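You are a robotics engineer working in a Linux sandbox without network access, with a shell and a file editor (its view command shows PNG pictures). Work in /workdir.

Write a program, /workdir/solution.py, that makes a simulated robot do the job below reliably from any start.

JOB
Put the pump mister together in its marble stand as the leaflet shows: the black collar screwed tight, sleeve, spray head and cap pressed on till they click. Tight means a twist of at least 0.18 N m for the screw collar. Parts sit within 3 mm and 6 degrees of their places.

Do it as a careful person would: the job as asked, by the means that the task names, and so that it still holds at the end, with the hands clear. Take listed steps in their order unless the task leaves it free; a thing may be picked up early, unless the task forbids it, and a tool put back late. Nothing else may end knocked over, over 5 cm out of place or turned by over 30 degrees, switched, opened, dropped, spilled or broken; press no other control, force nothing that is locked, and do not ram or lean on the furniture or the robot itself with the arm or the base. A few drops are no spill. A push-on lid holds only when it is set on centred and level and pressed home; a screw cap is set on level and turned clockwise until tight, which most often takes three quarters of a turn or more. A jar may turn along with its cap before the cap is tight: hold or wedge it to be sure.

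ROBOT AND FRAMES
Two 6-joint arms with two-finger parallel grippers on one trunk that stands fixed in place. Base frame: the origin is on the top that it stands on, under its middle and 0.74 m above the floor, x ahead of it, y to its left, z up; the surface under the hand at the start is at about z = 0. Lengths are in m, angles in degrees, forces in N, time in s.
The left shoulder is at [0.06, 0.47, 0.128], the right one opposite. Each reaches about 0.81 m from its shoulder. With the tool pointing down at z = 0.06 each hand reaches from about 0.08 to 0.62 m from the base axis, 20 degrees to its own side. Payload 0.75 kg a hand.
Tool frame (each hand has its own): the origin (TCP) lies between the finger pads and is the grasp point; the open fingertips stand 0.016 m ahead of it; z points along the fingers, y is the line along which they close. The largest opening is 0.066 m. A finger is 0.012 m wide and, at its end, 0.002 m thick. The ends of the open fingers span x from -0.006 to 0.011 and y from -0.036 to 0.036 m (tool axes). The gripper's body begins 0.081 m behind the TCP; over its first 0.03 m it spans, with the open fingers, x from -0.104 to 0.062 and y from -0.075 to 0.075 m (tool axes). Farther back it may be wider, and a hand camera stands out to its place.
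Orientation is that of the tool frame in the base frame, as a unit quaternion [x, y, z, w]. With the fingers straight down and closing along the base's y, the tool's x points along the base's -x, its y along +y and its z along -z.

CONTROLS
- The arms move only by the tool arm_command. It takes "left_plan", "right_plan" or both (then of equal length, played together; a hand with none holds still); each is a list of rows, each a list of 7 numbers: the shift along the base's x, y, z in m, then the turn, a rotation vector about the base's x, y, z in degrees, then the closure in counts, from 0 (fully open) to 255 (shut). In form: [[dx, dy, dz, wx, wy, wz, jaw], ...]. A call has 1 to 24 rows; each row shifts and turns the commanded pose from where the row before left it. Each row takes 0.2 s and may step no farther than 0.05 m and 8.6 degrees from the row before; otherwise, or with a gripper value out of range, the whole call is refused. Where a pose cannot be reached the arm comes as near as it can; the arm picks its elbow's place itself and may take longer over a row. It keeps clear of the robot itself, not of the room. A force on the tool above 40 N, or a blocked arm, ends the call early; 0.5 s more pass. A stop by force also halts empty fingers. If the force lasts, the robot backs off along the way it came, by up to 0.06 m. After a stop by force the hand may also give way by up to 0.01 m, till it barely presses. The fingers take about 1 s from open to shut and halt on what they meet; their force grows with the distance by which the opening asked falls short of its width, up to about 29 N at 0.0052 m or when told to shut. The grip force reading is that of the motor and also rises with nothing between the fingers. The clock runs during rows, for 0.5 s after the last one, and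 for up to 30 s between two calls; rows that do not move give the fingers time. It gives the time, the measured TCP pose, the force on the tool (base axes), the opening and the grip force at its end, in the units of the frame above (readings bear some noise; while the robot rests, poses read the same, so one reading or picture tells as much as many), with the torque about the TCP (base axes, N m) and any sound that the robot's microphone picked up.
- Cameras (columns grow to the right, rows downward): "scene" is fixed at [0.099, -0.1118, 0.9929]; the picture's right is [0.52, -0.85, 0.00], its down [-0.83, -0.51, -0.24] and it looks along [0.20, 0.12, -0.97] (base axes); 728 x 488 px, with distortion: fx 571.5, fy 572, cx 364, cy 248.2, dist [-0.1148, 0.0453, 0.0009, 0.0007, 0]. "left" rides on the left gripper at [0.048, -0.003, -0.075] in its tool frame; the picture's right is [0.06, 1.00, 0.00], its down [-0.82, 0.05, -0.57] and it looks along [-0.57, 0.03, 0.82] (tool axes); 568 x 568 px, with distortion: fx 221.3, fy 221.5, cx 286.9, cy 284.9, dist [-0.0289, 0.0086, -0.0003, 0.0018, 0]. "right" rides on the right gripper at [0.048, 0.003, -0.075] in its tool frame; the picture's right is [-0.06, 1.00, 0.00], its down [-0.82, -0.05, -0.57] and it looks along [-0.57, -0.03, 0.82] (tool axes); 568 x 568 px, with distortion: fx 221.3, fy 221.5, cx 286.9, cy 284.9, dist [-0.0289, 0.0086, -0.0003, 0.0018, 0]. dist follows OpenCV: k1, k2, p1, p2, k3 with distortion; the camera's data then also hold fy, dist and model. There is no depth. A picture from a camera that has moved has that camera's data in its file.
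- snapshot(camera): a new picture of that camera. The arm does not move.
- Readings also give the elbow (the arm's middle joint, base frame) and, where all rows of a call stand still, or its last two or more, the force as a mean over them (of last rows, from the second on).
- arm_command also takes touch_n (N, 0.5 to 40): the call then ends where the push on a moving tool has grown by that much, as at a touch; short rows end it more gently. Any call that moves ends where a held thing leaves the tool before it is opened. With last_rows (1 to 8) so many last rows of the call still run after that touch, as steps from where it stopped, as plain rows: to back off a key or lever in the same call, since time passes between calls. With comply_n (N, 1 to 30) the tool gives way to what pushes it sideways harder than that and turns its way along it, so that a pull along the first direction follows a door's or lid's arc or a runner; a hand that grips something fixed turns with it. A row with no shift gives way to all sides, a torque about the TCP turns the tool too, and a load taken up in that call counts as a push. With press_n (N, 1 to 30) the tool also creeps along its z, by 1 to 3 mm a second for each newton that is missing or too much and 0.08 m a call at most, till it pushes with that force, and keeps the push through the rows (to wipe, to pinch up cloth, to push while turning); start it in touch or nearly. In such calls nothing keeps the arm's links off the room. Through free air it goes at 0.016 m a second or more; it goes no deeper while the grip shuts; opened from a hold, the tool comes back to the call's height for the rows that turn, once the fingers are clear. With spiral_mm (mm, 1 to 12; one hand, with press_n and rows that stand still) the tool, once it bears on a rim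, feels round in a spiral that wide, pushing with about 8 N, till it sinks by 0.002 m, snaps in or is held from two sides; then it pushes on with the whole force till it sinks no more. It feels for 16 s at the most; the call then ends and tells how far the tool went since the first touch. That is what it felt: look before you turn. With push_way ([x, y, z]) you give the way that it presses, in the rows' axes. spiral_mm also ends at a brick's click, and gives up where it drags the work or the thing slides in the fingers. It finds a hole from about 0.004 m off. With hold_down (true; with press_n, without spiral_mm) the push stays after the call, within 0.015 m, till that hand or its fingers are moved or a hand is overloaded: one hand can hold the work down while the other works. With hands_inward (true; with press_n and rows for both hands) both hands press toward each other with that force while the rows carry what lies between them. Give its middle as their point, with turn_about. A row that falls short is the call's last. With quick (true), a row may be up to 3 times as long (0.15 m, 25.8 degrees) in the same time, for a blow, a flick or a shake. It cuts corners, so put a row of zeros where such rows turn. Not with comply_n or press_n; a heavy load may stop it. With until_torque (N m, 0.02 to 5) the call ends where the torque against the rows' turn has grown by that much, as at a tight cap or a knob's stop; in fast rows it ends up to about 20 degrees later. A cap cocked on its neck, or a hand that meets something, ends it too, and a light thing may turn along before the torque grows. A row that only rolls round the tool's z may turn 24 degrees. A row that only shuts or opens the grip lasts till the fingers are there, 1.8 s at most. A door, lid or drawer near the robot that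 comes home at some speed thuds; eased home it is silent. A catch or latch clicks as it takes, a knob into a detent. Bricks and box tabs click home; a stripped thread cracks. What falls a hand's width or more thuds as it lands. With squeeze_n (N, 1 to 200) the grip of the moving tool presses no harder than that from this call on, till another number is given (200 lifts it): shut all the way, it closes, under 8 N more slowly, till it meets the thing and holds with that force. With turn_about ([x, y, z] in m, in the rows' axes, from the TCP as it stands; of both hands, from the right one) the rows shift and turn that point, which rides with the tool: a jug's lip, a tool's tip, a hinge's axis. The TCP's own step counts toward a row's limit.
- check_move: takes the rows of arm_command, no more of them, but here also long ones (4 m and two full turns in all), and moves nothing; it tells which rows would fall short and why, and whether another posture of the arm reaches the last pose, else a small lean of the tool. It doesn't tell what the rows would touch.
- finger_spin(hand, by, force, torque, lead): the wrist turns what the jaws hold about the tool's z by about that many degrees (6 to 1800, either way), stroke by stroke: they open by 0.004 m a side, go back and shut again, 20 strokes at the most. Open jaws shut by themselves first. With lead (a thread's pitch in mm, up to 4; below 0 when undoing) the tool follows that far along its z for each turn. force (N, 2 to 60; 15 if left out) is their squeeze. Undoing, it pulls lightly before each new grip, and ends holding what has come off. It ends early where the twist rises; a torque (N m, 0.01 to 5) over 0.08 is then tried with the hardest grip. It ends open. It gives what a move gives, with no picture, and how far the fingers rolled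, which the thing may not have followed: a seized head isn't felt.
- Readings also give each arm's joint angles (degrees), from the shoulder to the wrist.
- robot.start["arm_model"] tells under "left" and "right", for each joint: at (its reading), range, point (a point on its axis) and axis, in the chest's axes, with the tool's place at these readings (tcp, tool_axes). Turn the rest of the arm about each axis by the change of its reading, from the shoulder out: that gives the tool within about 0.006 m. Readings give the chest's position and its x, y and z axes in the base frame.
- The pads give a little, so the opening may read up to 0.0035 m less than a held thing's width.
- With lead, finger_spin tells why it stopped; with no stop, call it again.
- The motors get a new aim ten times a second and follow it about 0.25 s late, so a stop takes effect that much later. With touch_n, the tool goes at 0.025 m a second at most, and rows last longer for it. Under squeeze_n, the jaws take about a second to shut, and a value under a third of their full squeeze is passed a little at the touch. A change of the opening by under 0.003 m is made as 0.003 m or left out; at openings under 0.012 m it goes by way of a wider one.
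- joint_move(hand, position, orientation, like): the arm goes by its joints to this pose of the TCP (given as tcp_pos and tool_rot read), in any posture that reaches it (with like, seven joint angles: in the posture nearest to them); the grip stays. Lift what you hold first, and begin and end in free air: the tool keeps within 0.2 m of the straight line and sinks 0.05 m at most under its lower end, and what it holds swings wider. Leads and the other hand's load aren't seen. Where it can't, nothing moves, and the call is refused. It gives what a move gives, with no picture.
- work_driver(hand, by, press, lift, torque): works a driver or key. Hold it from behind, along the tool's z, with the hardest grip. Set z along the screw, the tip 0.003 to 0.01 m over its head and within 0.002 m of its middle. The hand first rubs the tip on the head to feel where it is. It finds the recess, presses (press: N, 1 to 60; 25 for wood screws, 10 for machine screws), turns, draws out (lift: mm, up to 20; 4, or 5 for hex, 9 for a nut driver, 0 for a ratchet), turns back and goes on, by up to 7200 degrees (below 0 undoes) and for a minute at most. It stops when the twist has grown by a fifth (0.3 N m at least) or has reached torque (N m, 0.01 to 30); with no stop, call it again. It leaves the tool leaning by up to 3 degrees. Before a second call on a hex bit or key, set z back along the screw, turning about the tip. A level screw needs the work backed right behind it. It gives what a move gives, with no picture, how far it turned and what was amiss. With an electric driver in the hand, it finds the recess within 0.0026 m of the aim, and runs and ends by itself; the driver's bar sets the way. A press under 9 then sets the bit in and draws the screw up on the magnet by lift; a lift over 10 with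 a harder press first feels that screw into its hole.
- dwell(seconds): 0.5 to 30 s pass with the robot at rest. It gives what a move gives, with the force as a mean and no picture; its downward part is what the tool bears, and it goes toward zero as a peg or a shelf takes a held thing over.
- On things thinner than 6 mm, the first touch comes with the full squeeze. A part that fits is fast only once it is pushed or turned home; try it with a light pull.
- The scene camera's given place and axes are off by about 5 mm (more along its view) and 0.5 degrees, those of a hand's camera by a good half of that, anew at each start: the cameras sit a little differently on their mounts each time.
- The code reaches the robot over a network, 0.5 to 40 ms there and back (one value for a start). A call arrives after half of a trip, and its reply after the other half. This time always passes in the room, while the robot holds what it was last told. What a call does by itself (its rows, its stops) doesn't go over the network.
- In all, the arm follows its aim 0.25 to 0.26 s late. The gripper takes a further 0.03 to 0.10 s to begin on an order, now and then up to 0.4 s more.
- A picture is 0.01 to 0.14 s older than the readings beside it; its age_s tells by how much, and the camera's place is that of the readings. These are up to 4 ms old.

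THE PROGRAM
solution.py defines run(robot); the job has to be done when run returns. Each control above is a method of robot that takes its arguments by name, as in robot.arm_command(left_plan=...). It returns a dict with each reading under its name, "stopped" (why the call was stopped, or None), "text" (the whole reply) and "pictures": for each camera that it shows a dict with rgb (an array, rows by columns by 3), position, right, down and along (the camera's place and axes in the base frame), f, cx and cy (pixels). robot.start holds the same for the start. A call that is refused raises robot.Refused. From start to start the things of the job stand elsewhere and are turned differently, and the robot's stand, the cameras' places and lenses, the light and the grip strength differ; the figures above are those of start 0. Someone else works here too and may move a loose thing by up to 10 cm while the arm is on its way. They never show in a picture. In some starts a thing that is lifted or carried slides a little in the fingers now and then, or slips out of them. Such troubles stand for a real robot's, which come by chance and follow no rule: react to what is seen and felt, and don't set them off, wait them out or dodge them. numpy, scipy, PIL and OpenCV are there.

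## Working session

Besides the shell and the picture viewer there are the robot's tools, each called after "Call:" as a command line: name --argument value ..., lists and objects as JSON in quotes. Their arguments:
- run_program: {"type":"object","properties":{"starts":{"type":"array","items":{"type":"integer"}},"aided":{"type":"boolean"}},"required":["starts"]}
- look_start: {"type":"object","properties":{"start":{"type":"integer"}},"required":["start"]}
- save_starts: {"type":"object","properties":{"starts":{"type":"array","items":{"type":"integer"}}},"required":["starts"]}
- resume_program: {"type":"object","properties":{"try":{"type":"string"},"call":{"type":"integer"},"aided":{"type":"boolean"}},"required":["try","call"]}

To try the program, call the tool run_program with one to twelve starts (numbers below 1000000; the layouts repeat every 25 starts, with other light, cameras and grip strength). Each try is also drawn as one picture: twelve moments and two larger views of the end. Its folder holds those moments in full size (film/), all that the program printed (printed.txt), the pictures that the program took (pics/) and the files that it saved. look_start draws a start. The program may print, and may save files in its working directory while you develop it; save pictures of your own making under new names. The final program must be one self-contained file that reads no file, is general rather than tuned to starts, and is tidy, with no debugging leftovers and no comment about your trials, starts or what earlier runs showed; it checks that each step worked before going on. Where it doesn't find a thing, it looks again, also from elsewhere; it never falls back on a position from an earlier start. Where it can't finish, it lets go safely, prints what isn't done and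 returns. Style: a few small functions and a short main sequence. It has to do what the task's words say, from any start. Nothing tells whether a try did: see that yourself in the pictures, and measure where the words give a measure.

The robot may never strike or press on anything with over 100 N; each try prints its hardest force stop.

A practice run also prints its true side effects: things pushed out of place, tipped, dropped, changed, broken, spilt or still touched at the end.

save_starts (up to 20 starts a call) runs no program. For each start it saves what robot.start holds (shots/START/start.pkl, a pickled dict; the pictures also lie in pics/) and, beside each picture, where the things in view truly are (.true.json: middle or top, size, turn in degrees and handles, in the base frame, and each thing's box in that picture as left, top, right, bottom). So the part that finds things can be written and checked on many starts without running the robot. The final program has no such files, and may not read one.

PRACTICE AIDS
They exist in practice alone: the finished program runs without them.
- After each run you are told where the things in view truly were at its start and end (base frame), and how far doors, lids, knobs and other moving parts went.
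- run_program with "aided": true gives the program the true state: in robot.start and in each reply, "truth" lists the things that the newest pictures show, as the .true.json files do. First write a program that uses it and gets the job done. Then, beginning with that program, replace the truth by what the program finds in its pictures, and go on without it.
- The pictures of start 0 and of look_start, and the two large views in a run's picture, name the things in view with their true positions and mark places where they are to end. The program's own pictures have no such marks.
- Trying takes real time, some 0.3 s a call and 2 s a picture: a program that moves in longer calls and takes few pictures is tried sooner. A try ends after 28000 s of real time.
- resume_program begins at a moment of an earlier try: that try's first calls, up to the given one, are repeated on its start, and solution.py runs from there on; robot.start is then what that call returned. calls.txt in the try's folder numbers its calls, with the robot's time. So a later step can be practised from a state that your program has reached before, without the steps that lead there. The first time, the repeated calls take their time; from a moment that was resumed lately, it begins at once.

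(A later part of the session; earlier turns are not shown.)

```bash
cd /workdir; cat src/g_plan.py src/h_work.py
```

```text
# ---------------------------------------------------------------- keeping clear

def distance_to_things(cell, points, skip=None):
    return np.min([thing.shape.distance(carry(inv(thing.pose), points))
                   for thing in cell.obstacles(skip)], 0)


def clearance(cell, points, skip=None):
    """Roughly how far points are from the table, the leaflet, the trunk and all things."""
    x, y, z = np.moveaxis(carry(inv(cell.fixture("board")), points), -1, 0)
    board = np.maximum.reduce([np.abs(x) - BOARD_SIZE[0] / 2, np.abs(y) - BOARD_SIZE[1] / 2,
                               z - BOARD_SIZE[2]])
    leaflet = 0.8 * (BOARD_SIZE[0] / 2 + 0.015 - x) + 0.57 * z
    trunk = norm(points[..., :2], axis=-1) - 0.058
    return np.minimum.reduce([z, board, leaflet, trunk, distance_to_things(cell, points, skip)])


def gripper_points(gap):
    """Points on a gripper in its tool frame, and how much room each would like."""
    points = []
    for z in (16.5, 10, 2, -8, -18, -28, -38, -48, -60):
        low, high, inner, outer = (np.interp(-z, (-16.5, 18.5, 36, 48, 60), column) for column in (
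            (-2.5, -14.5, -21, -26, -20), (9, 15, 20, 25, 22), (0, 3, 5, 6, 7), (2, 17, 36, 36, 36)))
        points += [(x, side * (y + gap / MM / 2), z) for x in np.linspace(low, high, 3)
                   for y in (inner, outer) for side in (-1, 1)]
    boxes = (np.mgrid[-25:25:5j, -75:75:13j, -100:-72:2j],      # the fingers' rail
             np.mgrid[37:62:3j, -14:14:3j, -95:-70:2j],         # the camera
             np.mgrid[-110:-38:6j, -30:30:5j, -135:-93:2j])     # the bracket opposite
    wrist = (section(z, 45, count=10)[0] for z in (-140, -170, -200))
    points = np.r_[points, *(box.reshape(3, -1).T for box in boxes), *wrist] * MM
    return points, np.interp(points[:, 2], (-0.06, 0.01), (15 * MM, 3 * MM))


def room(cell, arm, points, skip):
    """How far points of a hand are from everything else, the parked other hand included."""
    other = carry(viewpoint(cell.other(arm), *PARKED), gripper_points(MAX_GAP)[0])
    apart = KDTree(other).query(points, distance_upper_bound=0.1)[0] - 20 * MM
    if cell.pump in cell.obstacles(skip):       # its stem is thin enough to pass between the points
        apart = np.minimum(apart, norm(points - carry(cell.pump.pose, Z * 96 * MM), axis=-1) - 9 * MM)
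    return np.minimum(clearance(cell, points, skip), apart)


def raised(tools, height):
    return shift(Z * height) @ tools


def aloft(arm, tool, height):
    """The tool brought up to a height, leaning outward as far as the arm's reach demands."""
    position = np.r_[tool[:2, 3], max(tool[2, 3], height)]
    axis = unit(np.cross(position - arm.shoulder, Z))
    tools = shift(position) @ turn(axis, np.arange(0, 50, 5) * DEG) @ pose(tool[:3, :3])
    return tools[np.argmax(np.minimum(arm.slack(tools), 0))]


def way_through(arm, corners, step):
    """Tool poses along a path of joint angles, so many degrees apart."""
    return np.array([arm.tool(q) for a, b in zip(corners, corners[1:])
                     for q in np.linspace(a, b, int(np.abs(b - a) @ (1, 1, 1, 0.4, 0.4, 0.3) / DEG / step + 1.95))[1:]]
                    or [arm.tool(corners[-1])])


def swept(arm, tools):
    """Points of the hand and its load at these tool poses, and where the load might swing to."""
    points = gripper_points(arm.gap)[0]
    if not arm.load:
        return carry(tools, points)
    shape = arm.load.shape
    hanging = np.concatenate([section(-share * arm.load.hang, 1.3 * shape.radius, count=8)[0] for share in (0.5, 1)])
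    return np.concatenate([carry(tools, points), carry(tools @ arm.hold, shape.points[::4]),
                           tools[:, None, :3, 3] + hanging], 1)


def travel(cell, arm, goal):
    """Move from free air to free air, as high over the things as it takes to stay well clear."""
    ends = swept(arm, np.array([arm.tool(), goal]))
    room_at_ends, best = room(cell, arm, ends, arm.load), (-np.inf, None)
    room_at_ends -= 0.2 * np.abs(room_at_ends)
    for height in np.arange(0.14, 0.33, 0.03):
        corners = [arm.q, *(arm.joints(aloft(arm, tool, height)) for tool in (arm.tool(), goal)),
                   arm.joints(goal)]
        path = swept(arm, way_through(arm, corners, 3))
        wanted = (room_at_ends + 0.3 * norm((path[:, None] - ends)[..., :2], axis=-1)).min(1)
        spare = (room(cell, arm, path, arm.load) - np.minimum(wanted, 0.028)).min()
        if spare > best[0] + 1 * MM:
            best = spare, corners
        if spare > -1 * MM:
            break
    arm.move(*way_through(arm, best[1], 9))


def park(cell, arm):
    travel(cell, arm, viewpoint(arm, *PARKED))


# ---------------------------------------------------------------- choosing grasps

PITCHES = np.array([0, 10, 20, 30, 37, 45, 53, 60, 75, 90, 105, 120, 127, 135, 143, 150, 180])
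PITCHES = np.r_[PITCHES, -PITCHES[1:-1]] * DEG
OPENING = 0.014         # how much wider than a part the fingers open
LOOK_HEIGHT = 0.05      # the last look at a part is taken from this far over the grasp
STEEPEST = {"": np.pi, "snap": 40 * DEG, "screw": 0}    # pitch with which a part can be fastened


def hold_at(part, pitch):
    """The part's pose in the tool frame, with the tool at this angle to its axis."""
    height = part.grip * MM if abs(pitch) < 100 * DEG else part.shape.height - part.grip * MM
    pad = np.array([0 if part.fastening == "screw" and pitch == 0 else 3, 0, 16.5 - part.bite]) * MM
    return shift(pad) @ turn(Y, pitch - np.pi) @ shift(-Z * height)


def depth(cell, part, at):
    """How deep a part at this pose sits in the work or in the holder."""
    sockets = place_of(cell, part), cell.holder.pose
    return part.entry * MM * any(each is not None and norm((at - each)[:2, 3]) < 0.01 for each in sockets)


def headroom(cell, part, at):
    """How far a part at this pose has to be lifted to be free."""
    return depth(cell, part, at) + 0.015 if depth(cell, part, at) else 0.05


def hidden(cell, part, at, eyes):
    """From which eyes a loose part at this pose cannot be seen."""
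    spots = np.tile(carry(at, part.shape.middle), (len(eyes), 1))
    return blocked(cell, spots, eyes, part) & (depth(cell, part, at) == 0)


def best_tool(cell, arm, part, at, hold):
    """Cost and pose of the best tool pose that holds the part so when it is at this pose."""
    count = 4 if part.shape.square else 72
    tools = at @ turn(Z, np.arange(count) * 2 * np.pi / count) @ inv(hold)
    tools = tools[(tools[:, 2, 2] < -0.45) & (np.abs(tools[:, 2, 1]) < 0.32)]
    above = raised(tools, headroom(cell, part, at))
    slack = np.minimum(arm.slack(tools), arm.slack(above)) if len(tools) else np.zeros(0)
    tools, slack = tools[slack > 2 * DEG], slack[slack > 2 * DEG]
    if not len(tools):
        return np.inf, None
    points, wanted = gripper_points(part.width + OPENING)
    free = (room(cell, arm, carry(tools, points), part) / wanted).min(-1)
    twist = np.abs(arm.joints(tools)[:, [3, 5]]) @ (0.3, 0.1)
    eyes = (raised(tools, LOOK_HEIGHT) @ arm.mount)[:, :3, 3]
    cost = (2 * hidden(cell, part, at, eyes) + 2 * ramp(free, 1.2, 0) ** 2 + 6 * ramp(free, 0.3, -0.2)
            + ramp(slack, 15 * DEG, 0) ** 2 + twist + 1.5 * (1 + tools[:, 2, 2]) + 3 * np.abs(tools[:, 2, 1]))
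    cost[free < -0.2] = np.inf
    return cost.min(), tools[cost.argmin()]


def grasp_costs(cell, part, at, final=False):
    """The cost of each arm and pitch for the part at this pose."""
    costs = np.full((2, len(PITCHES)), np.inf)
    for k, arm in enumerate(cell.arms):
        for n, pitch in enumerate(PITCHES):
            if not final or abs(pitch) <= STEEPEST[part.fastening]:
                costs[k, n] = best_tool(cell, arm, part, at, hold_at(part, pitch))[0]
    return costs


def free_spots(cell, part):
    """Two free spots on the board: one handy for both hands and one for the right hand."""
    spots = np.mgrid[-0.115:0.1:0.02, -0.2:0.2:0.02, 0:1].T.reshape(-1, 3) + Z * BOARD_SIZE
    spots = carry(cell.fixture("board"), spots)
    spots = spots[distance_to_things(cell, spots + Z * 5 * MM, part) > part.shape.radius + 0.03]
    strain = np.array([np.abs(norm(spots - arm.shoulder, axis=1) - 0.4) for arm in cell.arms])
    return spots[[strain.max(0).argmin(), strain[1].argmin()]]


def stopovers(cell, part):
    """Poses in which the part can be put down to be taken up anew."""
    shape, poses = part.shape, []
    for spot in free_spots(cell, part):
        poses += [shape.resting(spot, yaw, 2) for yaw in np.arange(0, 360, 45) * DEG]
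        if part is not cell.pump:
            poses += [shape.resting(spot, yaw, 0) for yaw in np.arange(3 if shape.square else 1) * 30 * DEG]
    poses = [at for at in poses if distance_to_things(cell, carry(at, shape.points), part).min() > 8 * MM]
    return poses + [cell.holder.pose] * (part is cell.pump and cell.holder.pose is not None)


def plan_transfer(cell, part):
    """The first leg of the best way to a part's place: arm, pitch and stopover, if any."""
    poses = [part.pose, place_of(cell, part)]
    costs = [grasp_costs(cell, part, poses[0]), grasp_costs(cell, part, poses[1], True)]
    for k, arm in enumerate(cell.arms):     # shun what has gone wrong again and again
        costs[0][k] += 0.3 * sum(np.abs(PITCHES - pitch) < 18 * DEG
                                 for tried, pitch in part.failed if tried is arm) ** 2
    if (costs[0] + costs[1]).min() > 4:
        poses += stopovers(cell, part)
        costs += [grasp_costs(cell, part, at) for at in poses[2:]]
    costs = np.array(costs).reshape(len(poses), -1)
    legs = (costs[:, None] + costs).min(-1) + 2
    remaining = np.where(np.arange(len(poses)) == 1, 0, np.inf)
    for _ in range(3):
        remaining = np.minimum(remaining, (legs + remaining).min(1))
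    target = 1 + (legs[0] + remaining)[1:].argmin()
    if np.isinf(legs[0, target] + remaining[target]):
        raise Trouble(f"neither hand can take up the {part.name} where it is")
    arm, pitch = divmod((costs[0] + costs[target]).argmin(), len(PITCHES))
    return cell.arms[arm], PITCHES[pitch], poses[target] if target > 1 else None


# ---------------------------------------------------------------- handling

def look_again(cell, part, view):
    """Make sure from close by that a part is still where it was found, and the same way up."""
    middle, reaches = shift(Z * part.shape.height / 2), (6, 4, 2, 2)
    flipped = part.pose @ middle @ turn(X, np.pi) @ inv(middle)
    share = fit(cell, [part], [view], reaches, RESTING)[0]
    if share < 0.45 and fit(cell, [part], [view], reaches, ANYWHERE / 3)[0] < 0.55:
        raise Trouble(f"the {part.name} is no longer where it was")
    measured, part.pose = part.pose, flipped
    if abs(flipped[2, 2]) > 0.7 and fit(cell, [part], [view], reaches, RESTING)[0] > max(share + 0.1, 0.6):
        raise Trouble(f"the {part.name} is the other way up")
    part.pose = measured


def grasp(cell, arm, part, hold):
    """Close the fingers on a part so that they hold it in this way."""
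    part.pose = best_tool(cell, arm, part, part.pose, hold)[1] @ hold
    arm.grip(part.width + OPENING)
    travel(cell, arm, raised(part.pose @ inv(hold), LOOK_HEIGHT))
    view = cell.look(arm)
    if not hidden(cell, part, part.pose, view.eye[None]):
        look_again(cell, part, view)
    tool = part.pose @ inv(hold)
    arm.move(raised(tool, 0.025), pace=0.01)
    if not arm.sink(tool, 0 * Z, 1 * MM) and arm.tool()[2, 3] > tool[2, 3] + 3 * MM:
        raise Trouble(f"the fingers met something on their way to the {part.name}")
    arm.grip(0)
    if abs(arm.gap - part.width + 1.5 * MM) > 4 * MM:
        raise Trouble(f"the fingers did not close on the {part.name}")
    hold = inv(arm.tool()) @ part.pose
    arm.load, arm.hold = part, shift(-Y * carry(hold, Z * part.grip * MM)) @ hold
    arm.clicked = part.fast = False


def bring(cell, arm, at, height):
    """Carry the held part to a height over a pose, arriving from above."""
    tool = at @ inv(arm.hold)
    travel(cell, arm, raised(tool, height + 16 * MM))
    arm.move(raised(tool, height + 5 * MM), pace=0.01)
    arm.sink(tool, arm.hold[:3, 3], height)


def measure_hold(cell, arm, view):
    """Measure how a part sits in the hand: as grasped, slid down, or swung round the pads.

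    Returns whether the view showed it.
    """
    part, best = arm.load, (0.28, None)
    pad, held = arm.tool() @ shift(Z * (16.5 - part.bite) * MM), part.pose
    away = Z * np.sign(part.shape.height / 2 - carry(inv(held), pad[:3, 3])[2])
    sways = np.array([0, -1, 1]) * part.sway
    for slides, swings, play, handicap in (((0,), sways, (1, 1, 0.9, 0.2, part.sway, 0.5), 0),
                                           ((3, 6, 10), sways, (1, 1, 0.9, 0.2, part.sway, 0.5), 0.07),
                                           ((0, 12), range(-120, 121, 12), (4, 1, 4, 0.5, 6, 1), 0.2)):
        poses = [pad @ turn(Y, swing * DEG) @ inv(pad) @ held @ shift(away * slide * MM)
                 for slide in slides for swing in swings]
        share, _, at = choose_pose(cell, part, [view], poses, np.array(play), pad)
        if share - handicap > best[0]:
            best = share, at
        if best[0] > 0.65 - handicap:
            break
    part.pose = held if best[1] is None else best[1]
    arm.hold = inv(arm.tool()) @ part.pose
    if part.pose[:3, 2] @ held[:3, 2] < np.cos(12 * DEG):
        raise Trouble(f"the {part.name} has swung round in the hand")
    return best[1] is not None


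def lower(arm, at):
    """Lower the held part toward a pose till it bears on something."""
    if arm.sink(at @ inv(arm.hold), arm.hold[:3, 3], -12 * MM, 3.5 * MM, arm.load.drag):
        raise Trouble(f"the {arm.load.name} met nothing where it should have come to rest")


def release(cell, arm):
    """Let go of a part that stands by itself, and rise clear of it and of what it stands on."""
    arm.relax()
    part, arm.load = arm.load, None
    arm.grip(part.width + 18 * MM)
    below = [part] + (cell.work() if depth(cell, part, part.pose) else [])
    top = max(carry(thing.pose, thing.shape.points)[:, 2].max() for thing in below)
    arm.rise(max(top - arm.tool()[2, 3], 0) + 0.034)


def hover(cell, arm, at):
    """Bring the held part over a pose, so high that it is free however it hangs."""
    drop = (at @ inv(arm.hold))[2, 3] - carry(at, arm.load.shape.points)[:, 2].min()
    bring(cell, arm, at, depth(cell, arm.load, at) + max(arm.load.hang - drop, 12 * MM))


def set_down(cell, arm, at):
    """Lower the held part to a pose, or onto whatever it meets on the way, and let go."""
    part = arm.load
    for height, stride in ((10, 10), (-20, 3.5)):
        arm.sink(at @ inv(arm.hold), arm.hold[:3, 3], height * MM, stride * MM)
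    release(cell, arm)
    part.pose = settled(cell, part, shift(np.r_[part.pose[:2, 3], at[2, 3]]) @ pose(at[:3, :3]))


def put_away(cell, arm):
    """Get rid of the held part: leave it in its place if it is in, else put it down."""
    part = arm.load
    if over_seat(cell, part) < part.inside:
        return release(cell, arm)
    arm.relax()
    arm.rise(part.entry * MM + 0.01 if over_seat(cell, part) < part.entry else 0.02)
    ways = [best_tool(cell, arm, part, at, arm.hold) for at in stopovers(cell, part)]
    tool = min(ways, key=lambda way: way[0])[1]
    if tool is None:        # it cannot rest in the way it is held, so it has to tip over
        tool = leaning(free_spots(cell, part)[0], 0, 0)
        tool[2, 3] += max(tool[2, 3] - carry(tool @ arm.hold, part.shape.points)[:, 2].min(), 0.02)
    hover(cell, arm, tool @ arm.hold)
    set_down(cell, arm, tool @ arm.hold)


def clear_hands(cell):
    """Put down whatever is held, open both hands and take them out of the way."""
    for arm in sorted(cell.arms, key=lambda arm: not arm.load):
        for _ in range(3):
            try:
                if arm.load:
                    put_away(cell, arm)
                elif arm.tool()[2, 3] < 0.18:
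                    arm.grip(arm.gap + 12 * MM)
                    arm.rise(0.04)
                arm.jaw = jaw_for(MAX_GAP)
                park(cell, arm)
                break
            except (Trouble, ValueError, cell.robot.Refused) as trouble:
                print(f"Letting go, because {trouble}.")
                arm.load = None


# ---------------------------------------------------------------- assembling

def look_at_work(cell, arm):
    """A view from a hand; the work is taken to be exactly where that hand sees it."""
    view = cell.look(arm)
    if not match_work(cell, [view], (8, 6, 4, 3, 2), SHIFTED):
        raise Trouble("the stand is no longer where it was")
    return view


def feel_in(cell, arm, aim, width):
    """Lower the held part into its place, feeling round for the fit where it catches."""
    part = arm.load
    for _ in range(3):
        lower(arm, aim)
        if not part.inside < over_seat(cell, part) < np.inf or arm.clicked:
            break
        if arm.play(arm.rest(3), spiral_mm=width, press_n=8, push_way=[0, 0, -1]):
            break
        aim = shift((part.pose - aim)[:3, 3] * (1, 1, 0)) @ aim
    return over_seat(cell, part) < part.inside or arm.clicked


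def press_home(arm):
    """Push the held part straight down; returns whether it clicked."""
    start = arm.tool()
    for _ in range(16):
        if arm.clicked or arm.push > 33 or arm.tool()[2, 3] < start[2, 3] - 10 * MM:
            break
        arm.step_down(start, arm.hold[:3, 3], 3 * MM)
    return arm.clicked


def lift_off(cell, arm):
    """Lift the held part straight up till it is clear of the work."""
    part = arm.load
    arm.relax()
    arm.rise(max((place_of(cell, part) - part.pose)[2, 3] + part.entry * MM, 0) + 0.015)


def insert(cell, arm, spin):
    """Put the held part, turned so, into its place; lift it off and aim anew if that fails."""
    part = arm.load
    for width in (3, 5, 7):
        bring(cell, arm, place_of(cell, part) @ spin, (part.entry + 9) * MM)
        if not measure_hold(cell, arm, look_at_work(cell, arm)) and len(part.failed) < 3:
            raise Trouble(f"the {part.name} does not sit in the hand as it should")
        if feel_in(cell, arm, place_of(cell, part) @ spin, width):
            if part.fastening != "snap" or press_home(arm):
                return
        lift_off(cell, arm)
    raise Trouble(f"the {part.name} does not go into its place")


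def screw_tight(arm):
    """Turn the held part clockwise, stroke by stroke, till the wrist reads a firm twist."""
    for _ in range(14):
        if arm.q[5] > 120 * DEG:
            arm.grip(arm.load.width + 12 * MM)
            arm.roll(-160 * DEG - arm.q[5])
            arm.grip(0)
        if not arm.roll(min(160 * DEG - arm.q[5], 170 * DEG), until_torque=0.15):
            arm.roll(7 * DEG)
        if arm.twist > 0.29:
            return
    raise Trouble(f"the {arm.load.name} does not get tight")


def transfer(cell, arm, part, hold, stopover):
    """Pick a part up and set it down at a stopover, or, without one, fit it to the mister."""
    park(cell, cell.other(arm))
    grasp(cell, arm, part, hold)
    if over_seat(cell, part) > part.inside or (part.fastening == "snap" and not press_home(arm)):
        arm.rise(headroom(cell, part, part.pose))
        goal = place_of(cell, part)
        at = best_tool(cell, arm, part, goal if stopover is None else stopover, hold)[1] @ hold
        if stopover is not None:
            hover(cell, arm, at)
            measure_hold(cell, arm, cell.look(arm))
            return set_down(cell, arm, at)
        insert(cell, arm, inv(goal) @ at)
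    if part.fastening == "screw":
        screw_tight(arm)
    part.fast = True
    release(cell, arm)
    if not check_seat(cell, part, [look_at_work(cell, arm)]):
        raise Trouble(f"the {part.name} is not seen on its seat")


def advance(cell, part):
    """Take a part one move further, and remember a grasp that has gone wrong."""
    if part.pose is None:
        raise Trouble(f"the {part.name} is not to be seen")
    arm, pitch, stopover = plan_transfer(cell, part)
    part.failed.append((arm, pitch))
    transfer(cell, arm, part, hold_at(part, pitch), stopover)
    part.failed.pop()


def finish(cell, part):
    """Keep at a part till it is done; after any mishap, clear the hands and look again."""
    for _ in range(16):
        try:
            if cell.known:
                advance(cell, part)
            else:
                if cell.tours:
                    clear_hands(cell)
                find_parts(cell)
        except (Trouble, ValueError, cell.robot.Refused) as trouble:
            print(f"Looking again, because {trouble}.")
            cell.known = False
        if part.done:
            break
    return part.done


def run(robot):
    cell = Cell(robot)
    try:
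        for part in cell.parts:
            if not finish(cell, part):
                break
    finally:
        clear_hands(cell)
        print("Not done:", ", ".join(part.name for part in cell.todo()) or "nothing")
```

```bash
cd /workdir; cat tracer.py stub.py stub_drop.py build.py ed.py summ.py; ls
```

```text
"""dev tracing of the built solution"""
from common import *
import functools
CELL=[None]
def n(): c=CELL[0]; return len(c.robot.log)-1+getattr(c,'off',0)
def truth(part):
    t=CELL[0].robot.truth.get(NAMES[part.name.split()[-1]]); 
    return '' if not t else f"| T {[round(x*1000) for x in t['centre']]} foot {round(t['foot_top_z'][0]*1000)} tilt {t['tilt']}"
def state(arm):
    c=CELL[0]; p=arm.load
    if not p: return f'F {arm.push} gap {arm.gap*1000:.1f}'
    return f'{p.name} off {(p.pose-place_of(c,p))[:3,3]/MM} lean {p.pose[:2,2]/DEG} F {arm.push} gap {arm.gap*1000:.1f}'+(' CLICK' if arm.clicked else '')
def save(cell,tag):
    for a in cell.arms: a.reply={k:v for k,v in a.reply.items() if k!='pictures'}
    cell.at=n(); pickle.dump(cell,open(f'ck_{cell.at}.pkl','wb'))
def restore(robot,path):
    cell=pickle.load(open(path,'rb')); cell.robot=robot; cell.off=cell.at
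    cell.left.error, cell.right.error = cell.error[:18], cell.error[18:36]
    for a in cell.arms: a.robot=robot
    for t,new in zip(cell.parts,make_parts()):
        for k,v in vars(new).items():
            if k not in('pose','done','fast','failed') or not hasattr(t,k): setattr(t,k,v)
    cell.stand.shape=STAND; cell.holder.shape=HOLDER
    CELL[0]=cell; return cell
def hook(name,after=None,before=None,owner=None):
    owner=owner or S; f=getattr(owner,name)
    @functools.wraps(f)
    def g(*a,**k):
        b=before(*a,**k) if before else None
        r=f(*a,**k)
        if after: after(r,b,*a,**k)
        return r
    setattr(owner,name,g)
LAST={}
def shot(tag,part,views,work=()):
    ims=[]
    for v in views:
        c=carry(part.pose,Z*(part.shape.height/2 if part.name!='pump' else .05)); u=np.round(v.project(c)); h=int(221*max(.035,part.shape.radius*2.4,part.shape.height*.55)/norm(c-v.eye))
        im=overlay(part.shape,part.pose,v,400,c,h)
        for t in work: dots(im,t.shape,t.pose,v,u,h,400)
        ims+=[im]
    if hasattr(CELL[0].robot,'_r'): vis.sheet(ims,f'v{n():03d}_{tag}.png',len(ims))
def install():
    hook('__init__',after=lambda r,b,c,robot: CELL.__setitem__(0,c),owner=Cell)
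    hook('fit',after=lambda r,b,cell,parts,views,*a: LAST.update(fit=r,views=views,parts=parts))
    hook('choose_pose',after=lambda r,b,*a: (LAST.update(choose=r),LAST.setdefault('passes',[]).append(r[0])))
    def found(r,b,cell):
        print(n(),'found, tour',cell.tours,'stand',cell.stand.pose[:2,3]/MM,round(heading(cell.stand.pose[:3,0])/DEG,1))
        for p in cell.todo(): print('    ',p.name,None if p.pose is None else (p.centre/MM).round(0),None if p.pose is None else round(np.arccos(p.pose[2,2].clip(-1,1))/DEG),truth(p))
    hook('find_parts',after=found,before=lambda cell: cell.tours and save(cell,''))
    hook('advance',before=lambda cell,part: (save(cell,''),print(n(),'== advance',part.name,'clock',cell.right.reply['clock'])))
    hook('plan_transfer',after=lambda r,b,cell,part: print('    plan',r[0].side,'pitch',round(r[1]/DEG),'goal' if r[2] is None else f'stopover {r[2][:3,3]/MM} up {r[2][2,2]:.0f}'))
    hook('look_again',before=lambda c,p,v: LAST.update(fits=[]),after=lambda r,b,*a: LAST.update(fit=LAST['fits'][0]))
    hook('fit',after=lambda r,b,*a: LAST.setdefault('fits',[]).append(r))
    hook('grasp',before=lambda c,a,p,h: p.centre,after=lambda r,b,c,a,p,h: print(n(),'grasp share %.2f'%LAST['fit'][0],'moved',(p.centre-b)/MM,'hold err',(carry(a.hold,Z*p.grip*MM)-carry(h,Z*p.grip*MM))/MM,'gap',round(a.gap*1000,1),'grip',a.reply[a.side+'_finger_force']))
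    def work(r,b,c,a): LAST.update(anchor=LAST['fit'][0],view=r,shift=(c.stand.pose-c.fixture('stand'))[:3,3]/MM)
    hook('look_at_work',after=work)
    def meas(r,b,c,a,view):
        d=difference(a.load.pose,b); print(n(),'measured %.2f anchor %.2f'%(max(LAST['passes']),LAST.get('anchor',0)),np.array(LAST['passes']),LAST.get('shift'),'d',d[:3]/MM,d[3:]/DEG,state(a),truth(a.load)); shot('m',a.load,[view],c.work())
    hook('measure_hold',before=lambda c,a,v: a.load.pose,after=meas)
    def low(r,b,a,at):
        f=[x[2][a.side+'_ft_force'][2] for x in a.robot.log[b:]]; print(n(),'lowered',state(a),'steps',len(f),'free max',max(f[:-3] or [0]))
    hook('lower',before=lambda a,at: len(a.robot.log),after=low)
    def play(r,b,a,rows,**o):
        if 'spiral_mm' in o: print(n(),'SPIRAL',o['spiral_mm'],state(a),a.reply['stopped'] and a.reply['stopped'][30:90],[v for k,v in a.reply.items() if 'went' in k])
        if 'until_torque' in o: LAST['turned']=LAST.get('turned',0)+(a.q[5]-b)/DEG
        if a.reply.get('heard') not in(None,'snap'): print(n(),'HEARD',a.reply['heard'])
    hook('play',before=lambda a,*r,**o: a.q[5],after=play,owner=Arm)
    hook('press_home',after=lambda r,b,a: print(n(),'pressed',state(a)))
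    hook('screw_tight',after=lambda r,b,a: print(n(),'tight',a.twist,'turned',round(LAST.pop('turned',0)),state(a)))
    def seen(r,b,c,p,views):
        at=LAST['choose'][2]; print(n(),'seen',p.name,r,'%.2f'%LAST['choose'][0],'anchor %.2f'%LAST.get('anchor',0),(at-place_of(c,p))[:3,3]/MM,truth(p))
        P=p.pose; p.pose=at; shot('s',p,views,c.work()[:-1]); p.pose=P
    hook('check_seat',after=seen)
    def premeas(c,a,view):
        LAST['passes']=[]
        if not hasattr(c.robot,'_r'): return
        for x in c.arms: x.reply={k:v for k,v in x.reply.items() if k!='pictures'}
        c.at=n(); pickle.dump((c,a.side),open(f'ms_{n()}.pkl','wb'))
    hook('measure_hold',before=premeas)
    hook('set_down',before=lambda c,a,at: a.load,after=lambda r,b,c,a,at: print(n(),'set down',b.centre/MM))
    def tr(self,*a):
        Exception.__init__(self,*a); print(n(),'TROUBLE',a[0],'| last fit %.2f choose %.2f'%(LAST.get('fit',[0])[0],LAST.get('choose',[0])[0]))
        try: shot('t',LAST['parts'][-1],LAST['views'])
        except Exception: pass
    Trouble.__init__=tr
def go(robot,ck=None):
    install()
    def main(robot):
        if ck is None: return S.run(robot)
        cell=restore(robot,ck); all(S.finish(cell,p) for p in cell.todo()); S.clear_hands(cell); print('Not done',[p.name for p in cell.todo()])
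    harness.wrap(robot,main)
def drops(seed,chance=0.4):
    """practice only: let a carried part fall, to exercise the recovery"""
    rng=np.random.default_rng(seed); todo={p.name for p in make_parts() if rng.random()<chance}; print('will drop',todo)
    f=S.travel
    def travel(cell,arm,goal):
        if arm.load and arm.load.name in todo:
            todo.discard(arm.load.name); play=arm.play
            def cut(rows,**o):
                del arm.play
                k=int(rng.uniform(0,1)**2*len(rows)); part=arm.load
                if k: play(rows[:k])
                print(n(),'HEARD (practice drop)',part.name,'from',part.centre/MM)
                arm.load=None; arm.grip(arm.gap+.012); arm.jaw=255; arm.load=part
                arm.command=arm.q+arm.sag(arm.q); return play(arm.rest(3))
            arm.play=cut
        return f(cell,arm,goal)
    S.travel=travel
def go_drop(robot):
    install()
    def main(robot):
        drops(int(abs(robot.start['left_tcp_pos'][0]*1e4)+robot.start['pictures']['scene']['rgb'].sum())); S.run(robot)
    harness.wrap(robot,main)
import sys; sys.path.insert(0,'/workdir')
import tracer
def run(robot): tracer.go(robot)
import sys; sys.path.insert(0,'/workdir')
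import tracer
def run(robot): tracer.go_drop(robot)
import glob
def source():
    return ''.join(open(f).read() for f in sorted(glob.glob('/workdir/src/*.py')))
def load(name='sol'):
    import types,sys
    open('/workdir/built.py','w').write(source()) if open('/workdir/built.py').read()!=source() else None
    m=types.ModuleType(name); sys.modules[name]=m
    exec(compile(source(),'/workdir/built.py','exec'),m.__dict__)
    return m
def sub(f,a,b):
    f='/workdir/src/'+f; s=open(f).read(); assert s.count(a)==1,(f,a,s.count(a)); open(f,'w').write(s.replace(a,b))
def span(f,a,b,new):
    f='/workdir/src/'+f; s=open(f).read(); assert s.count(a)==1,(f,a,s.count(a)); i=s.index(a); j=s.index(b,i+1) if b else len(s); open(f,'w').write(s[:i]+new+s[j:])
import sys,glob,re
for d in sorted(glob.glob(f'/workdir/runs/{sys.argv[1]}*'),key=lambda d:int(d.split('start')[1])):
    L=open(d+'/dev.txt').read().split('\n'); print('---',d.split('/')[-1],[l for l in L if l.startswith(('Not done','calls'))])
    part=''; k=0
    for l in L:
        if '== advance' in l: part=l.split('advance ')[1].split(' clock')[0]
        o=None
        if 'TROUBLE' in l or 'HEARD' in l or 'Error' in l or 'Traceback' in l: o=l[:150]
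        elif 'SPIRAL' in l: o=l[:75]+' '+l[-32:]
        elif 'plan' in l and 'stopover' in l: o='    '+part+l[3:60]
        elif re.match(r'\d+ measured',l):
            d=[float(x) for x in re.search(r' d \[(.*?)\]',l).group(1).split()]
            if float(l.split()[2])<.4 or max(map(abs,d))>2.5: o=l[:200]
        elif ' seen ' in l and 'False' in l and float(re.search(r'False (\S+)',l).group(1))>.3: o=l[:150]
        elif re.match(r'\d+ tight',l) and not 1000<int(l.split()[4])<1200: o=l[:100]
        if o:
            k+=1
            if k<int(sys.argv[2] if len(sys.argv)>2 else 14): print(o)
__pycache__
build.py
built.py
colours.pkl
common.py
dev.py
dump.py
e1.py
e2.py
e3.py
e4.py
e5.py
ed.py
efit.py
exp.py
exp2.py
harness.py
kin.py
last.py
mkms.py
mont.py
ms
ms2
off.py
old
pics
poses.pkl
runs
shots
solution.py
src
start0
stub.py
stub_drop.py
summ.py
summ2.py
t1.py
t10.py
t11.py
t12.py
t13.py
t14.py
t15.py
t16.py
t17.py
t18.py
t19.py
t2.py
t20.py
t21.py
t22.py
t23.py
t24.py
t25.py
t26.py
t27.py
t28.py
t29.py
t3.py
t30.py
t31.py
t32.py
t33.py
t34.py
t35.py
t36.py
t37.py
t38.py
t39.py
t4.py
t40.py
t5.py
t6.py
t7.py
t8.py
t9.py
tab.py
tmp.png
trace.py
tracer.py
traces.pkl
v
vis.py
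```

```bash
cd /workdir; python3 - <<'E'
import glob,re,numpy as np
rows=[]
for f in glob.glob('runs/03[2-5]*/dev.txt'):
    for l in open(f):
        m=re.match(r'(\d+) grasp share (\S+) moved \[(.*?)\] hold err \[(.*?)\] gap',l)
        if m: rows.append([float(m.group(2)),*map(float,m.group(3).split()),*map(float,m.group(4).split())])
r=np.array(rows); print(len(r))
np.set_printoptions(precision=2,suppress=True)
for q in (0,1,5,50,95,99,100): print(q,np.percentile(r,q,axis=0))
E
grep -n "cap" runs/035_start68/dev.txt | head -60; ls runs/035_start68 | head -100
```

```text
241
0 [ 0.34 -2.65 -2.92 -0.08 -3.78  0.   -6.2 ]
1 [ 0.46 -1.79 -2.42 -0.06 -2.27  0.   -3.86]
5 [ 0.62 -1.22 -1.71 -0.02 -1.62  0.   -1.69]
50 [ 0.8   0.03  0.    0.01 -0.38  0.    0.09]
95 [0.93 1.64 1.45 0.06 0.84 0.   1.22]
99 [ 0.96  3.11  2.49  0.16  1.37 -0.    1.56]
100 [0.98 3.56 2.87 2.24 1.96 0.   4.28]
1:will drop {'cap', 'neck bush', 'bottle'}
10:     cap [ 432. -160.   40.] 0 | T [430, -158, 41] foot 12 tilt 0
26:     cap [ 432. -161.   40.] 0 | T [430, -158, 41] foot 12 tilt 0
47:     cap [ 431. -160.   40.] 0 | T [430, -158, 41] foot 12 tilt 0
81:432 == advance cap clock 715.0
84:445 HEARD (practice drop) cap from [ 402.11 -122.26  223.31]
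86:447 TROUBLE the cap slipped out of the fingers | last fit 0.95 choose 0.77
87:Looking again, because the cap slipped out of the fingers.
88:496 seen cap False 0.24 anchor 0.64 [ 0.4   0.14 -3.77] | T [437, -151, 32] foot 4 tilt 90
90:     cap [ 439. -153.   32.] 90 | T [437, -151, 32] foot 4 tilt 90
91:496 == advance cap clock 780.0
94:515 measured 0.73 anchor 0.64 [0.73] [ 0.2  -0.37  0.2 ] d [2.14 0.71 0.08] [1.09 1.08 0.62] cap off [ -23.76 -119.4   -43.06] lean [ 40.75 -40.25] F 2.8 gap 37.6 | T [336, -200, 58] foot 29 tilt 89
96:526 == advance cap clock 867.5
99:544 measured 0.87 anchor 0.54 [0.87] [-0.04  0.42  0.01] d [ 1.4   1.23 -0.57] [0.53 0.76 0.08] cap off [ 0.91  1.39 56.75] lean [ 1.06 -0.56] F 1.7 gap 37.6 | T [341, -59, 184] foot 155 tilt 179
100:552 lowered cap off [ 0.6   0.38 51.39] lean [-0.77 -0.7 ] F 8.3 gap 37.6 steps 8 free max 7.4
101:553 SPIRAL 3 cap off [ 1.06  0.92 51.39] lean [-0.75 -0.52] F 15.7 gap 37.6 None [[0.0006, 0.0011, -0.0001]]
105:624 seen cap False 0.20 anchor 0.54 [ 0.12  0.49 -3.27] | T [337, -198, 41] foot 12 tilt 180
107:     cap [ 338. -200.   40.] 0 | T [337, -198, 41] foot 12 tilt 180
108:624 == advance cap clock 1002.5
111:640 measured 0.68 anchor 0.60 [0.68] [ 0.57 -0.14  0.14] d [ 1.24 -0.76  0.21] [-0.99  0.68  0.03] cap off [ 0.69 -0.38 56.62] lean [1.05 1.62] F 3.2 gap 38.5 | T [342, -60, 186] foot 157 tilt 179
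112:643 lowered cap off [ 0.59  0.96 50.06] lean [ 0.03 -0.38] F 8.6 gap 38.5 steps 3 free max 0
113:644 SPIRAL 3 cap off [ 0.6   1.19 49.24] lean [-0.58 -1.57] F 6.8 gap 38.4 None [[-0.0001, -0.0007, -0.0004]]
114:652 measured 0.59 anchor 0.61 [0.55 0.5  0.59] [-0.14 -0.52  0.01] d [-0.75 -0.55  0.45] [-0.3   0.19  0.02] cap off [-0.2  -0.12 59.44] lean [0.3  0.24] F 2.2 gap 38.4 | T [340, -60, 188] foot 159 tilt 177
115:659 lowered cap off [ 0.88  0.77 50.02] lean [-0.84 -0.86] F 8.3 gap 38.4 steps 7 free max 4.5
116:660 SPIRAL 5 cap off [ 1.22 -5.95 50.2 ] lean [-0.77 -1.53] F 10.1 gap 38.1 None [[0.0004, -0.0069, 0.0004]]
117:667 measured 0.61 anchor 0.61 [0.61 0.46] [ 0.27 -0.25  0.05] d [-0.02  0.06  0.36] [-0.86  0.74 -0.12] cap off [-1.12  0.27 59.39] lean [0.71 1.14] F 2.0 gap 38.1 | T [340, -59, 188] foot 159 tilt 178
118:670 lowered cap off [-0.56  1.24 49.72] lean [ 0.04 -0.29] F 8.4 gap 38.1 steps 3 free max 0
119:671 SPIRAL 7 cap off [ 0.4  -5.33 51.18] lean [-0.63 -1.77] F 11.3 gap 37.9 None [[0.0004, -0.0075, 0.0013]]
120:673 TROUBLE the cap does not go into its place | last fit 0.45 choose 0.46
121:Looking again, because the cap does not go into its place.
123:737 seen cap False 0.16 anchor 0.61 [-0.25  0.52 -0.02] | T [235, 19, 41] foot 12 tilt 180
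125:     cap [237.  18.  40.] 0 | T [235, 19, 41] foot 12 tilt 180
126:737 == advance cap clock 1213.3
129:755 measured 0.90 anchor 0.58 [0.9] [-0.04 -0.84  0.1 ] d [ 1.11 -1.2   0.73] [-0.38  0.09  0.05] cap off [ 1.47 -0.16 59.5 ] lean [-0.02  0.36] F 3.3 gap 37.6 | T [342, -60, 188] foot 160 tilt 179
130:760 lowered cap off [ 0.12  0.07 49.49] lean [-0.71 -0.79] F 9.1 gap 37.6 steps 5 free max 4.3
131:761 SPIRAL 3 cap off [ 1.03  1.2  49.1 ] lean [-1.36 -2.03] F 16.4 gap 37.6 None [[0.0004, 0.0007, -0.0003]]
132:767 measured 0.91 anchor 0.56 [0.91] [0.11 0.09 0.17] d [0.18 0.42 0.46] [-0.09 -0.1   0.07] cap off [-0.26 -1.21 58.66] lean [0.24 0.52] F 4.6 gap 37.6 | T [340, -61, 188] foot 159 tilt 179
133:773 lowered cap off [ 0.33  0.17 49.88] lean [-0.66 -0.74] F 9.7 gap 37.6 steps 6 free max 3.6
134:774 SPIRAL 5 cap off [ 3.36  0.87 49.92] lean [-0.53 -1.68] F 14.2 gap 37.6 None [[0.0029, 0.0, 0.0001]]
135:781 measured 0.91 anchor 0.60 [0.91] [ 0.19 -0.58  0.09] d [ 0.13 -0.1   0.17] [-0.08 -0.03  0.07] cap off [-0.51  0.71 58.6 ] lean [0.32 0.38] F 2.3 gap 37.6 | T [340, -59, 187] foot 158 tilt 179
136:783 lowered cap off [ 0.05  1.23 50.11] lean [0.06 0.12] F 10.0 gap 37.6 steps 2 free max 0
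137:784 SPIRAL 7 cap off [ 2.84  1.58 50.19] lean [-0.42 -0.89] F 5.1 gap 37.6 None [[0.0023, -0.0005, 0.0]]
138:786 TROUBLE the cap does not go into its place | last fit 0.91 choose 0.91
139:Looking again, because the cap does not go into its place.
141:850 seen cap False 0.25 anchor 0.60 [-0.02  0.15 -3.38] | T [235, 19, 41] foot 12 tilt 180
143:     cap [238.  18.  40.] 0 | T [235, 19, 41] foot 12 tilt 180
144:850 == advance cap clock 1422.3
147:865 measured 0.69 anchor 0.59 [0.5  0.5  0.69] [ 0.85 -0.46  0.29] d [-0.55 -0.43  0.09] [-0.66 -0.31 -0.02] cap off [-2.24 -0.48 57.29] lean [-0.1   0.37] F 3.6 gap 38.4 | T [338, -58, 188] foot 159 tilt 180
148:870 lowered cap off [ 0.91 -1.19 48.38] lean [-0.34  1.  ] F 8.2 gap 38.4 steps 5 free max 2.8
149:871 SPIRAL 3 cap off [ 1.16 -1.79 47.94] lean [-0.58  2.1 ] F 14.4 gap 38.2 None [[0.0002, -0.0001, -0.0006]]
150:876 measured 0.69 anchor 0.59 [0.52 0.28 0.69] [ 0.35 -0.4   0.32] d [-0.19  0.18  0.32] [0.27 0.15 0.02] cap off [-0.4   0.33 59.32] lean [ 0.35 -0.67] F 3.0 gap 38.2 | T [340, -58, 190] foot 160 tilt 176
151:884 lowered cap off [ 0.26 -0.84 48.51] lean [-0.2   0.99] F 8.8 gap 38.2 steps 8 free max 4.0
152:885 SPIRAL 5 cap off [ 3.15 -2.73 47.81] lean [-0.6   2.35] F 10.5 gap 37.8 None [[0.0027, -0.001, -0.0008]]
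153:892 TROUBLE the cap has swung round in the hand | last fit 0.54 choose 0.70
154:Looking again, because the cap has swung round in the hand.
156:962 seen cap False 0.19 anchor 0.57 [ 0.34  0.5  -2.39] | T [236, 17, 32] foot 9 tilt 90
158:     cap [238.  16.  32.] 90 | T [236, 17, 32] foot 9 tilt 90
159:962 == advance cap clock 1621.1
161:972 TROUBLE the fingers met something on their way to the cap | last fit 0.66 choose 0.85
162:Looking again, because the fingers met something on their way to the cap.
calls.txt
ck_1024.pkl
ck_1040.pkl
ck_1087.pkl
ck_116.pkl
ck_146.pkl
ck_165.pkl
ck_212.pkl
ck_245.pkl
ck_296.pkl
ck_354.pkl
ck_36.pkl
ck_405.pkl
ck_432.pkl
ck_449.pkl
ck_496.pkl
ck_526.pkl
ck_577.pkl
ck_624.pkl
ck_69.pkl
ck_690.pkl
ck_737.pkl
ck_803.pkl
ck_850.pkl
ck_915.pkl
ck_962.pkl
ck_977.pkl
dev.txt
film
film.png
log.pkl
ms_1106.pkl
ms_132.pkl
ms_228.pkl
ms_262.pkl
ms_312.pkl
ms_372.pkl
ms_422.pkl
ms_515.pkl
ms_544.pkl
ms_55.pkl
ms_640.pkl
ms_652.pkl
ms_667.pkl
ms_755.pkl
ms_767.pkl
ms_781.pkl
ms_865.pkl
ms_876.pkl
ms_892.pkl
pics
printed.txt
solution.py
v036_s.png
v055_t.png
v1024_s.png
v1035_t.png
v1087_s.png
v1106_m.png
v116_s.png
v132_m.png
v146_s.png
v161_t.png
v212_s.png
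v228_m.png
v245_s.png
v262_m.png
v296_s.png
v312_m.png
v354_s.png
v372_m.png
v405_s.png
v422_m.png
v432_s.png
v447_t.png
v496_s.png
v515_m.png
v544_m.png
v559_t.png
v624_s.png
v640_m.png
v652_m.png
v667_m.png
v673_t.png
v737_s.png
v755_m.png
v767_m.png
v781_m.png
v786_t.png
v850_s.png
v865_m.png
v876_m.png
v892_t.png
v962_s.png
v972_t.png
```

```bash
cd /workdir; cat common.py harness.py off.py t37.py; cat vis.py | head -60
```

```text
import build,pickle,numpy as np,time,cv2,harness,vis,os,sys,glob
S=build.load(); globals().update({k:v for k,v in S.__dict__.items() if not k.startswith('__')})
np.set_printoptions(precision=2,suppress=True,linewidth=170)
NAMES={'bottle':"square mister bottle",'bush':"neck bush",'pump':"spray pump",'collar':"screw collar",'sleeve':"gold sleeve",'head':"spray head",'cap':"tall mister cap",'stand':"marble mister stand"}
def overlay(sh,T,V,size=300,c=None,h=None):
    c=carry(T,sh.middle) if c is None else c
    u=V.project(c); h=h or int(max(15,221*max(sh.height,2*sh.radius)*.85/np.linalg.norm(c-V.eye)))
    u=np.round(u); im=cv2.resize(cv2.getRectSubPix(V.rgb,(2*h+1,2*h+1),tuple(u)),(size,size),interpolation=cv2.INTER_CUBIC)
    im=(255*np.clip(im/np.percentile(im,99.5),0,1)**.7).astype(np.uint8)
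    dots(im,sh,T,V,u,h,size)
    return im
def dots(im,sh,T,V,u,h,size):
    p,o,t,ol,ho=sh.edges(carry(inv(T),V.eye)); px=(V.project(carry(T,p))-u+h+.5)*size/(2*h+1)-.5
    for q,a,b in zip(px,ol,ho): cv2.circle(im,tuple(int(round(x)) for x in q),1,(0,255,0) if a else (0,255,255) if b else (255,0,0),-1)
SURVEYS=sorted(glob.glob('/workdir/runs/00[79]_start*'))
import sys,pickle,time,traceback,io,contextlib
sys.path.insert(0,'/workdir')
import numpy as np
class Proxy:
    def __init__(s,robot):
        s._r=robot; s.start=robot.start; s.Refused=robot.Refused; s.log=[('start',{},robot.start)]; s.truth={}; s._t(robot.start)
    def _t(s,r):
        for t in r.get('truth') or []: s.truth[t['name']]=t
    def __getattr__(s,name):
        if name.startswith('__'): raise AttributeError(name)
        f=getattr(s._r,name)
        def call(**kw):
            try: r=f(**kw)
            except s.Refused as e:
                s.log.append((name,kw,{'refused':str(e)})); raise
            s.log.append((name,kw,r)); s._t(r)
            return r
        return call
    def __reduce__(s): return (type(None),())
class Done(BaseException): pass
class Replay:
    class Refused(Exception): pass
    def __init__(s,run,stop=None):
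        s.all=pickle.load(open(run+'/log.pkl','rb')); s.start=s.all[0][2]; s.i=0; s.stop=stop; s.truth={}; s.log=s.all[:1]
    def __getattr__(s,name):
        if name.startswith('__'): raise AttributeError(name)
        def call(**kw):
            s.i+=1
            if s.i>=len(s.all) or (s.stop and s.i>s.stop): raise Done('end of log')
            n,k,r=s.all[s.i]; s.log.append(s.all[s.i])
            if n!=name: raise Done(f'diverged at {s.i}: {n} vs {name}')
            if 'refused' in r: raise s.Refused(r['refused'])
            for t in r.get('truth') or []: s.truth[t['name']]=t
            return r
        return call
    def __reduce__(s): return (type(None),())
def wrap(robot,fn):
    p=Proxy(robot); out=open('dev.txt','w',buffering=1); t=time.time()
    try:
        with contextlib.redirect_stdout(out):
            try: fn(p)
            except Exception: traceback.print_exc(file=out)
            print('calls',len(p.log),'real',round(time.time()-t))
    finally:
        pickle.dump(p.log,open('log.pkl','wb'))
from common import *
import tracer
class Fake:
    Refused=Exception
    def snapshot(s,camera): return s.reply
LOGS={}
def log_of(run):
    if run not in LOGS: LOGS.clear(); LOGS[run]=pickle.load(open(f'/workdir/runs/{run}/log.pkl','rb'))
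    return LOGS[run]
def at(run,ck):
    r=Fake(); r.log=[0]; cell=tracer.restore(r,f'/workdir/runs/{run}/ck_{ck}.pkl'); r.truth={}; return cell
def views_of(cell,run,a,b,off=0):
    out=[]; log=log_of(run)
    for n,kw,r in log[:b-off+1]:
        for t in r.get('truth') or []: cell.robot.truth[t['name']]=t
    for n,kw,r in log[a-off:b-off+1]:
        if 'left_tcp_pos' in r:
            for arm in cell.arms: arm.read(r)
        if n=='snapshot' and kw['camera']!='scene':
            cell.robot.reply=r; out.append(cell.look(getattr(cell,kw['camera'])))
    return out
def true(cell,part): return cell.robot.truth[NAMES[part.name.split()[-1]]]
from t36 import *
for a in sys.argv[1:] or CASES:
    cell,views,part,t=case(a); t0=time.time(); P=[]; cp=S.choose_pose
    def spy(*a): r=cp(*a); P.append(r[0]); return r
    S.choose_pose=spy
    search(cell,part,views,rest_poses,odd_poses); S.choose_pose=cp
    print(a,part.name,np.array(t['centre'])/MM,t['tilt'],np.array(P),None if part.pose is None else (mid(part,part.pose).round(),round(np.arccos(part.pose[2,2])/DEG)),'%.0fs'%(time.time()-t0),flush=True)
    if part.pose is not None:
        try: r=plan_transfer(cell,part); print('   plan',r[0].side,round(r[1]/DEG),r[2] is None, 'y.z',part.pose[2,:2], best_tool(cell,r[0],part,part.pose,hold_at(part,r[1]))[0])
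        except Trouble as e: print('   ',e,part.pose[2,:2])
import numpy as np, cv2, pickle
from scipy.spatial.transform import Rotation as Rot
class Cam:
    def __init__(s,p):
        s.rgb=p['rgb']; s.f=np.array([p['f'],p.get('fy',p['f'])]); s.c=np.array([p['cx'],p['cy']]); s.k=np.array(p.get('dist',np.zeros(5)))
        M=np.c_[p['right'],p['down'],p['along']]
        s.R=Rot.from_matrix(M).as_matrix(); s.t=np.array(p['position'],float)
    def proj(s,P,R=None,t=None):
        R=s.R if R is None else R; t=s.t if t is None else t
        q=(np.asarray(P)-t)@R
        z=np.maximum(q[...,2],1e-4)
        x=q[...,0]/z; y=q[...,1]/z
        r2=np.minimum(x*x+y*y,4.0); k=s.k
        g=1+k[0]*r2+k[1]*r2*r2+k[4]*r2**3
        return np.stack([x*g+2*k[2]*x*y+k[3]*(r2+2*x*x), y*g+k[2]*(r2+2*y*y)+2*k[3]*x*y],-1)*s.f+s.c
    def ray(s,uv):
        K=np.array([[s.f[0],0,s.c[0]],[0,s.f[1],s.c[1]],[0,0,1]])
        n=cv2.undistortPointsIter(np.asarray(uv,float).reshape(-1,1,2),K,s.k,None,None,(3,20,1e-8)).reshape(-1,2)
        d=np.c_[n,np.ones(len(n))]@s.R.T
        return d/np.linalg.norm(d,axis=1,keepdims=True)
    def onz(s,uv,z):
        d=s.ray(uv); return s.t+d*((z-s.t[2])/d[:,2])[:,None]
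def rect(cx,cy,sx,sy,z,n=60):
    c=np.array([[-1,-1],[1,-1],[1,1],[-1,1],[-1,-1]])*[sx/2,sy/2]+[cx,cy]
    P=np.concatenate([np.linspace(c[i],c[i+1],n) for i in range(4)])
    return np.c_[P,np.full(len(P),z)]
def circ(cx,cy,r,z,n=48):
    a=np.linspace(0,2*np.pi,n); return np.c_[cx+r*np.cos(a),cy+r*np.sin(a),np.full(n,z)]
def pics(run):
    log=pickle.load(open(run+'/log.pkl','rb')); out=[]; last=None
    for i,(n,kw,r) in enumerate(log):
        if 'left_tcp_pos' in r: last=r
        for c,p in (r.get('pictures') or {}).items(): out.append((i,c,p,last))
    return out
def draw(im,cam,P,col=(255,0,0),sc=1):
    uv=cam.proj(P); z=((P-cam.t)@cam.R)[:,2]
    for (u,v),zz in zip(uv,z):
        if zz>0.01 and abs(u)<3000 and abs(v)<3000: cv2.circle(im,(int(round((u+.5)*sc-.5)),int(round((v+.5)*sc-.5))),1 if sc>1 else 0,col,-1)
def sheet(ims,out,cols=3):
    h=max(i.shape[0] for i in ims); w=max(i.shape[1] for i in ims)
    W=np.zeros((h*((len(ims)+cols-1)//cols),w*min(cols,len(ims)),3),np.uint8)
    for k,i in enumerate(ims): W[(k//cols)*h:(k//cols)*h+i.shape[0],(k%cols)*w:(k%cols)*w+i.shape[1]]=i
    cv2.imwrite(out,W[...,::-1])
```

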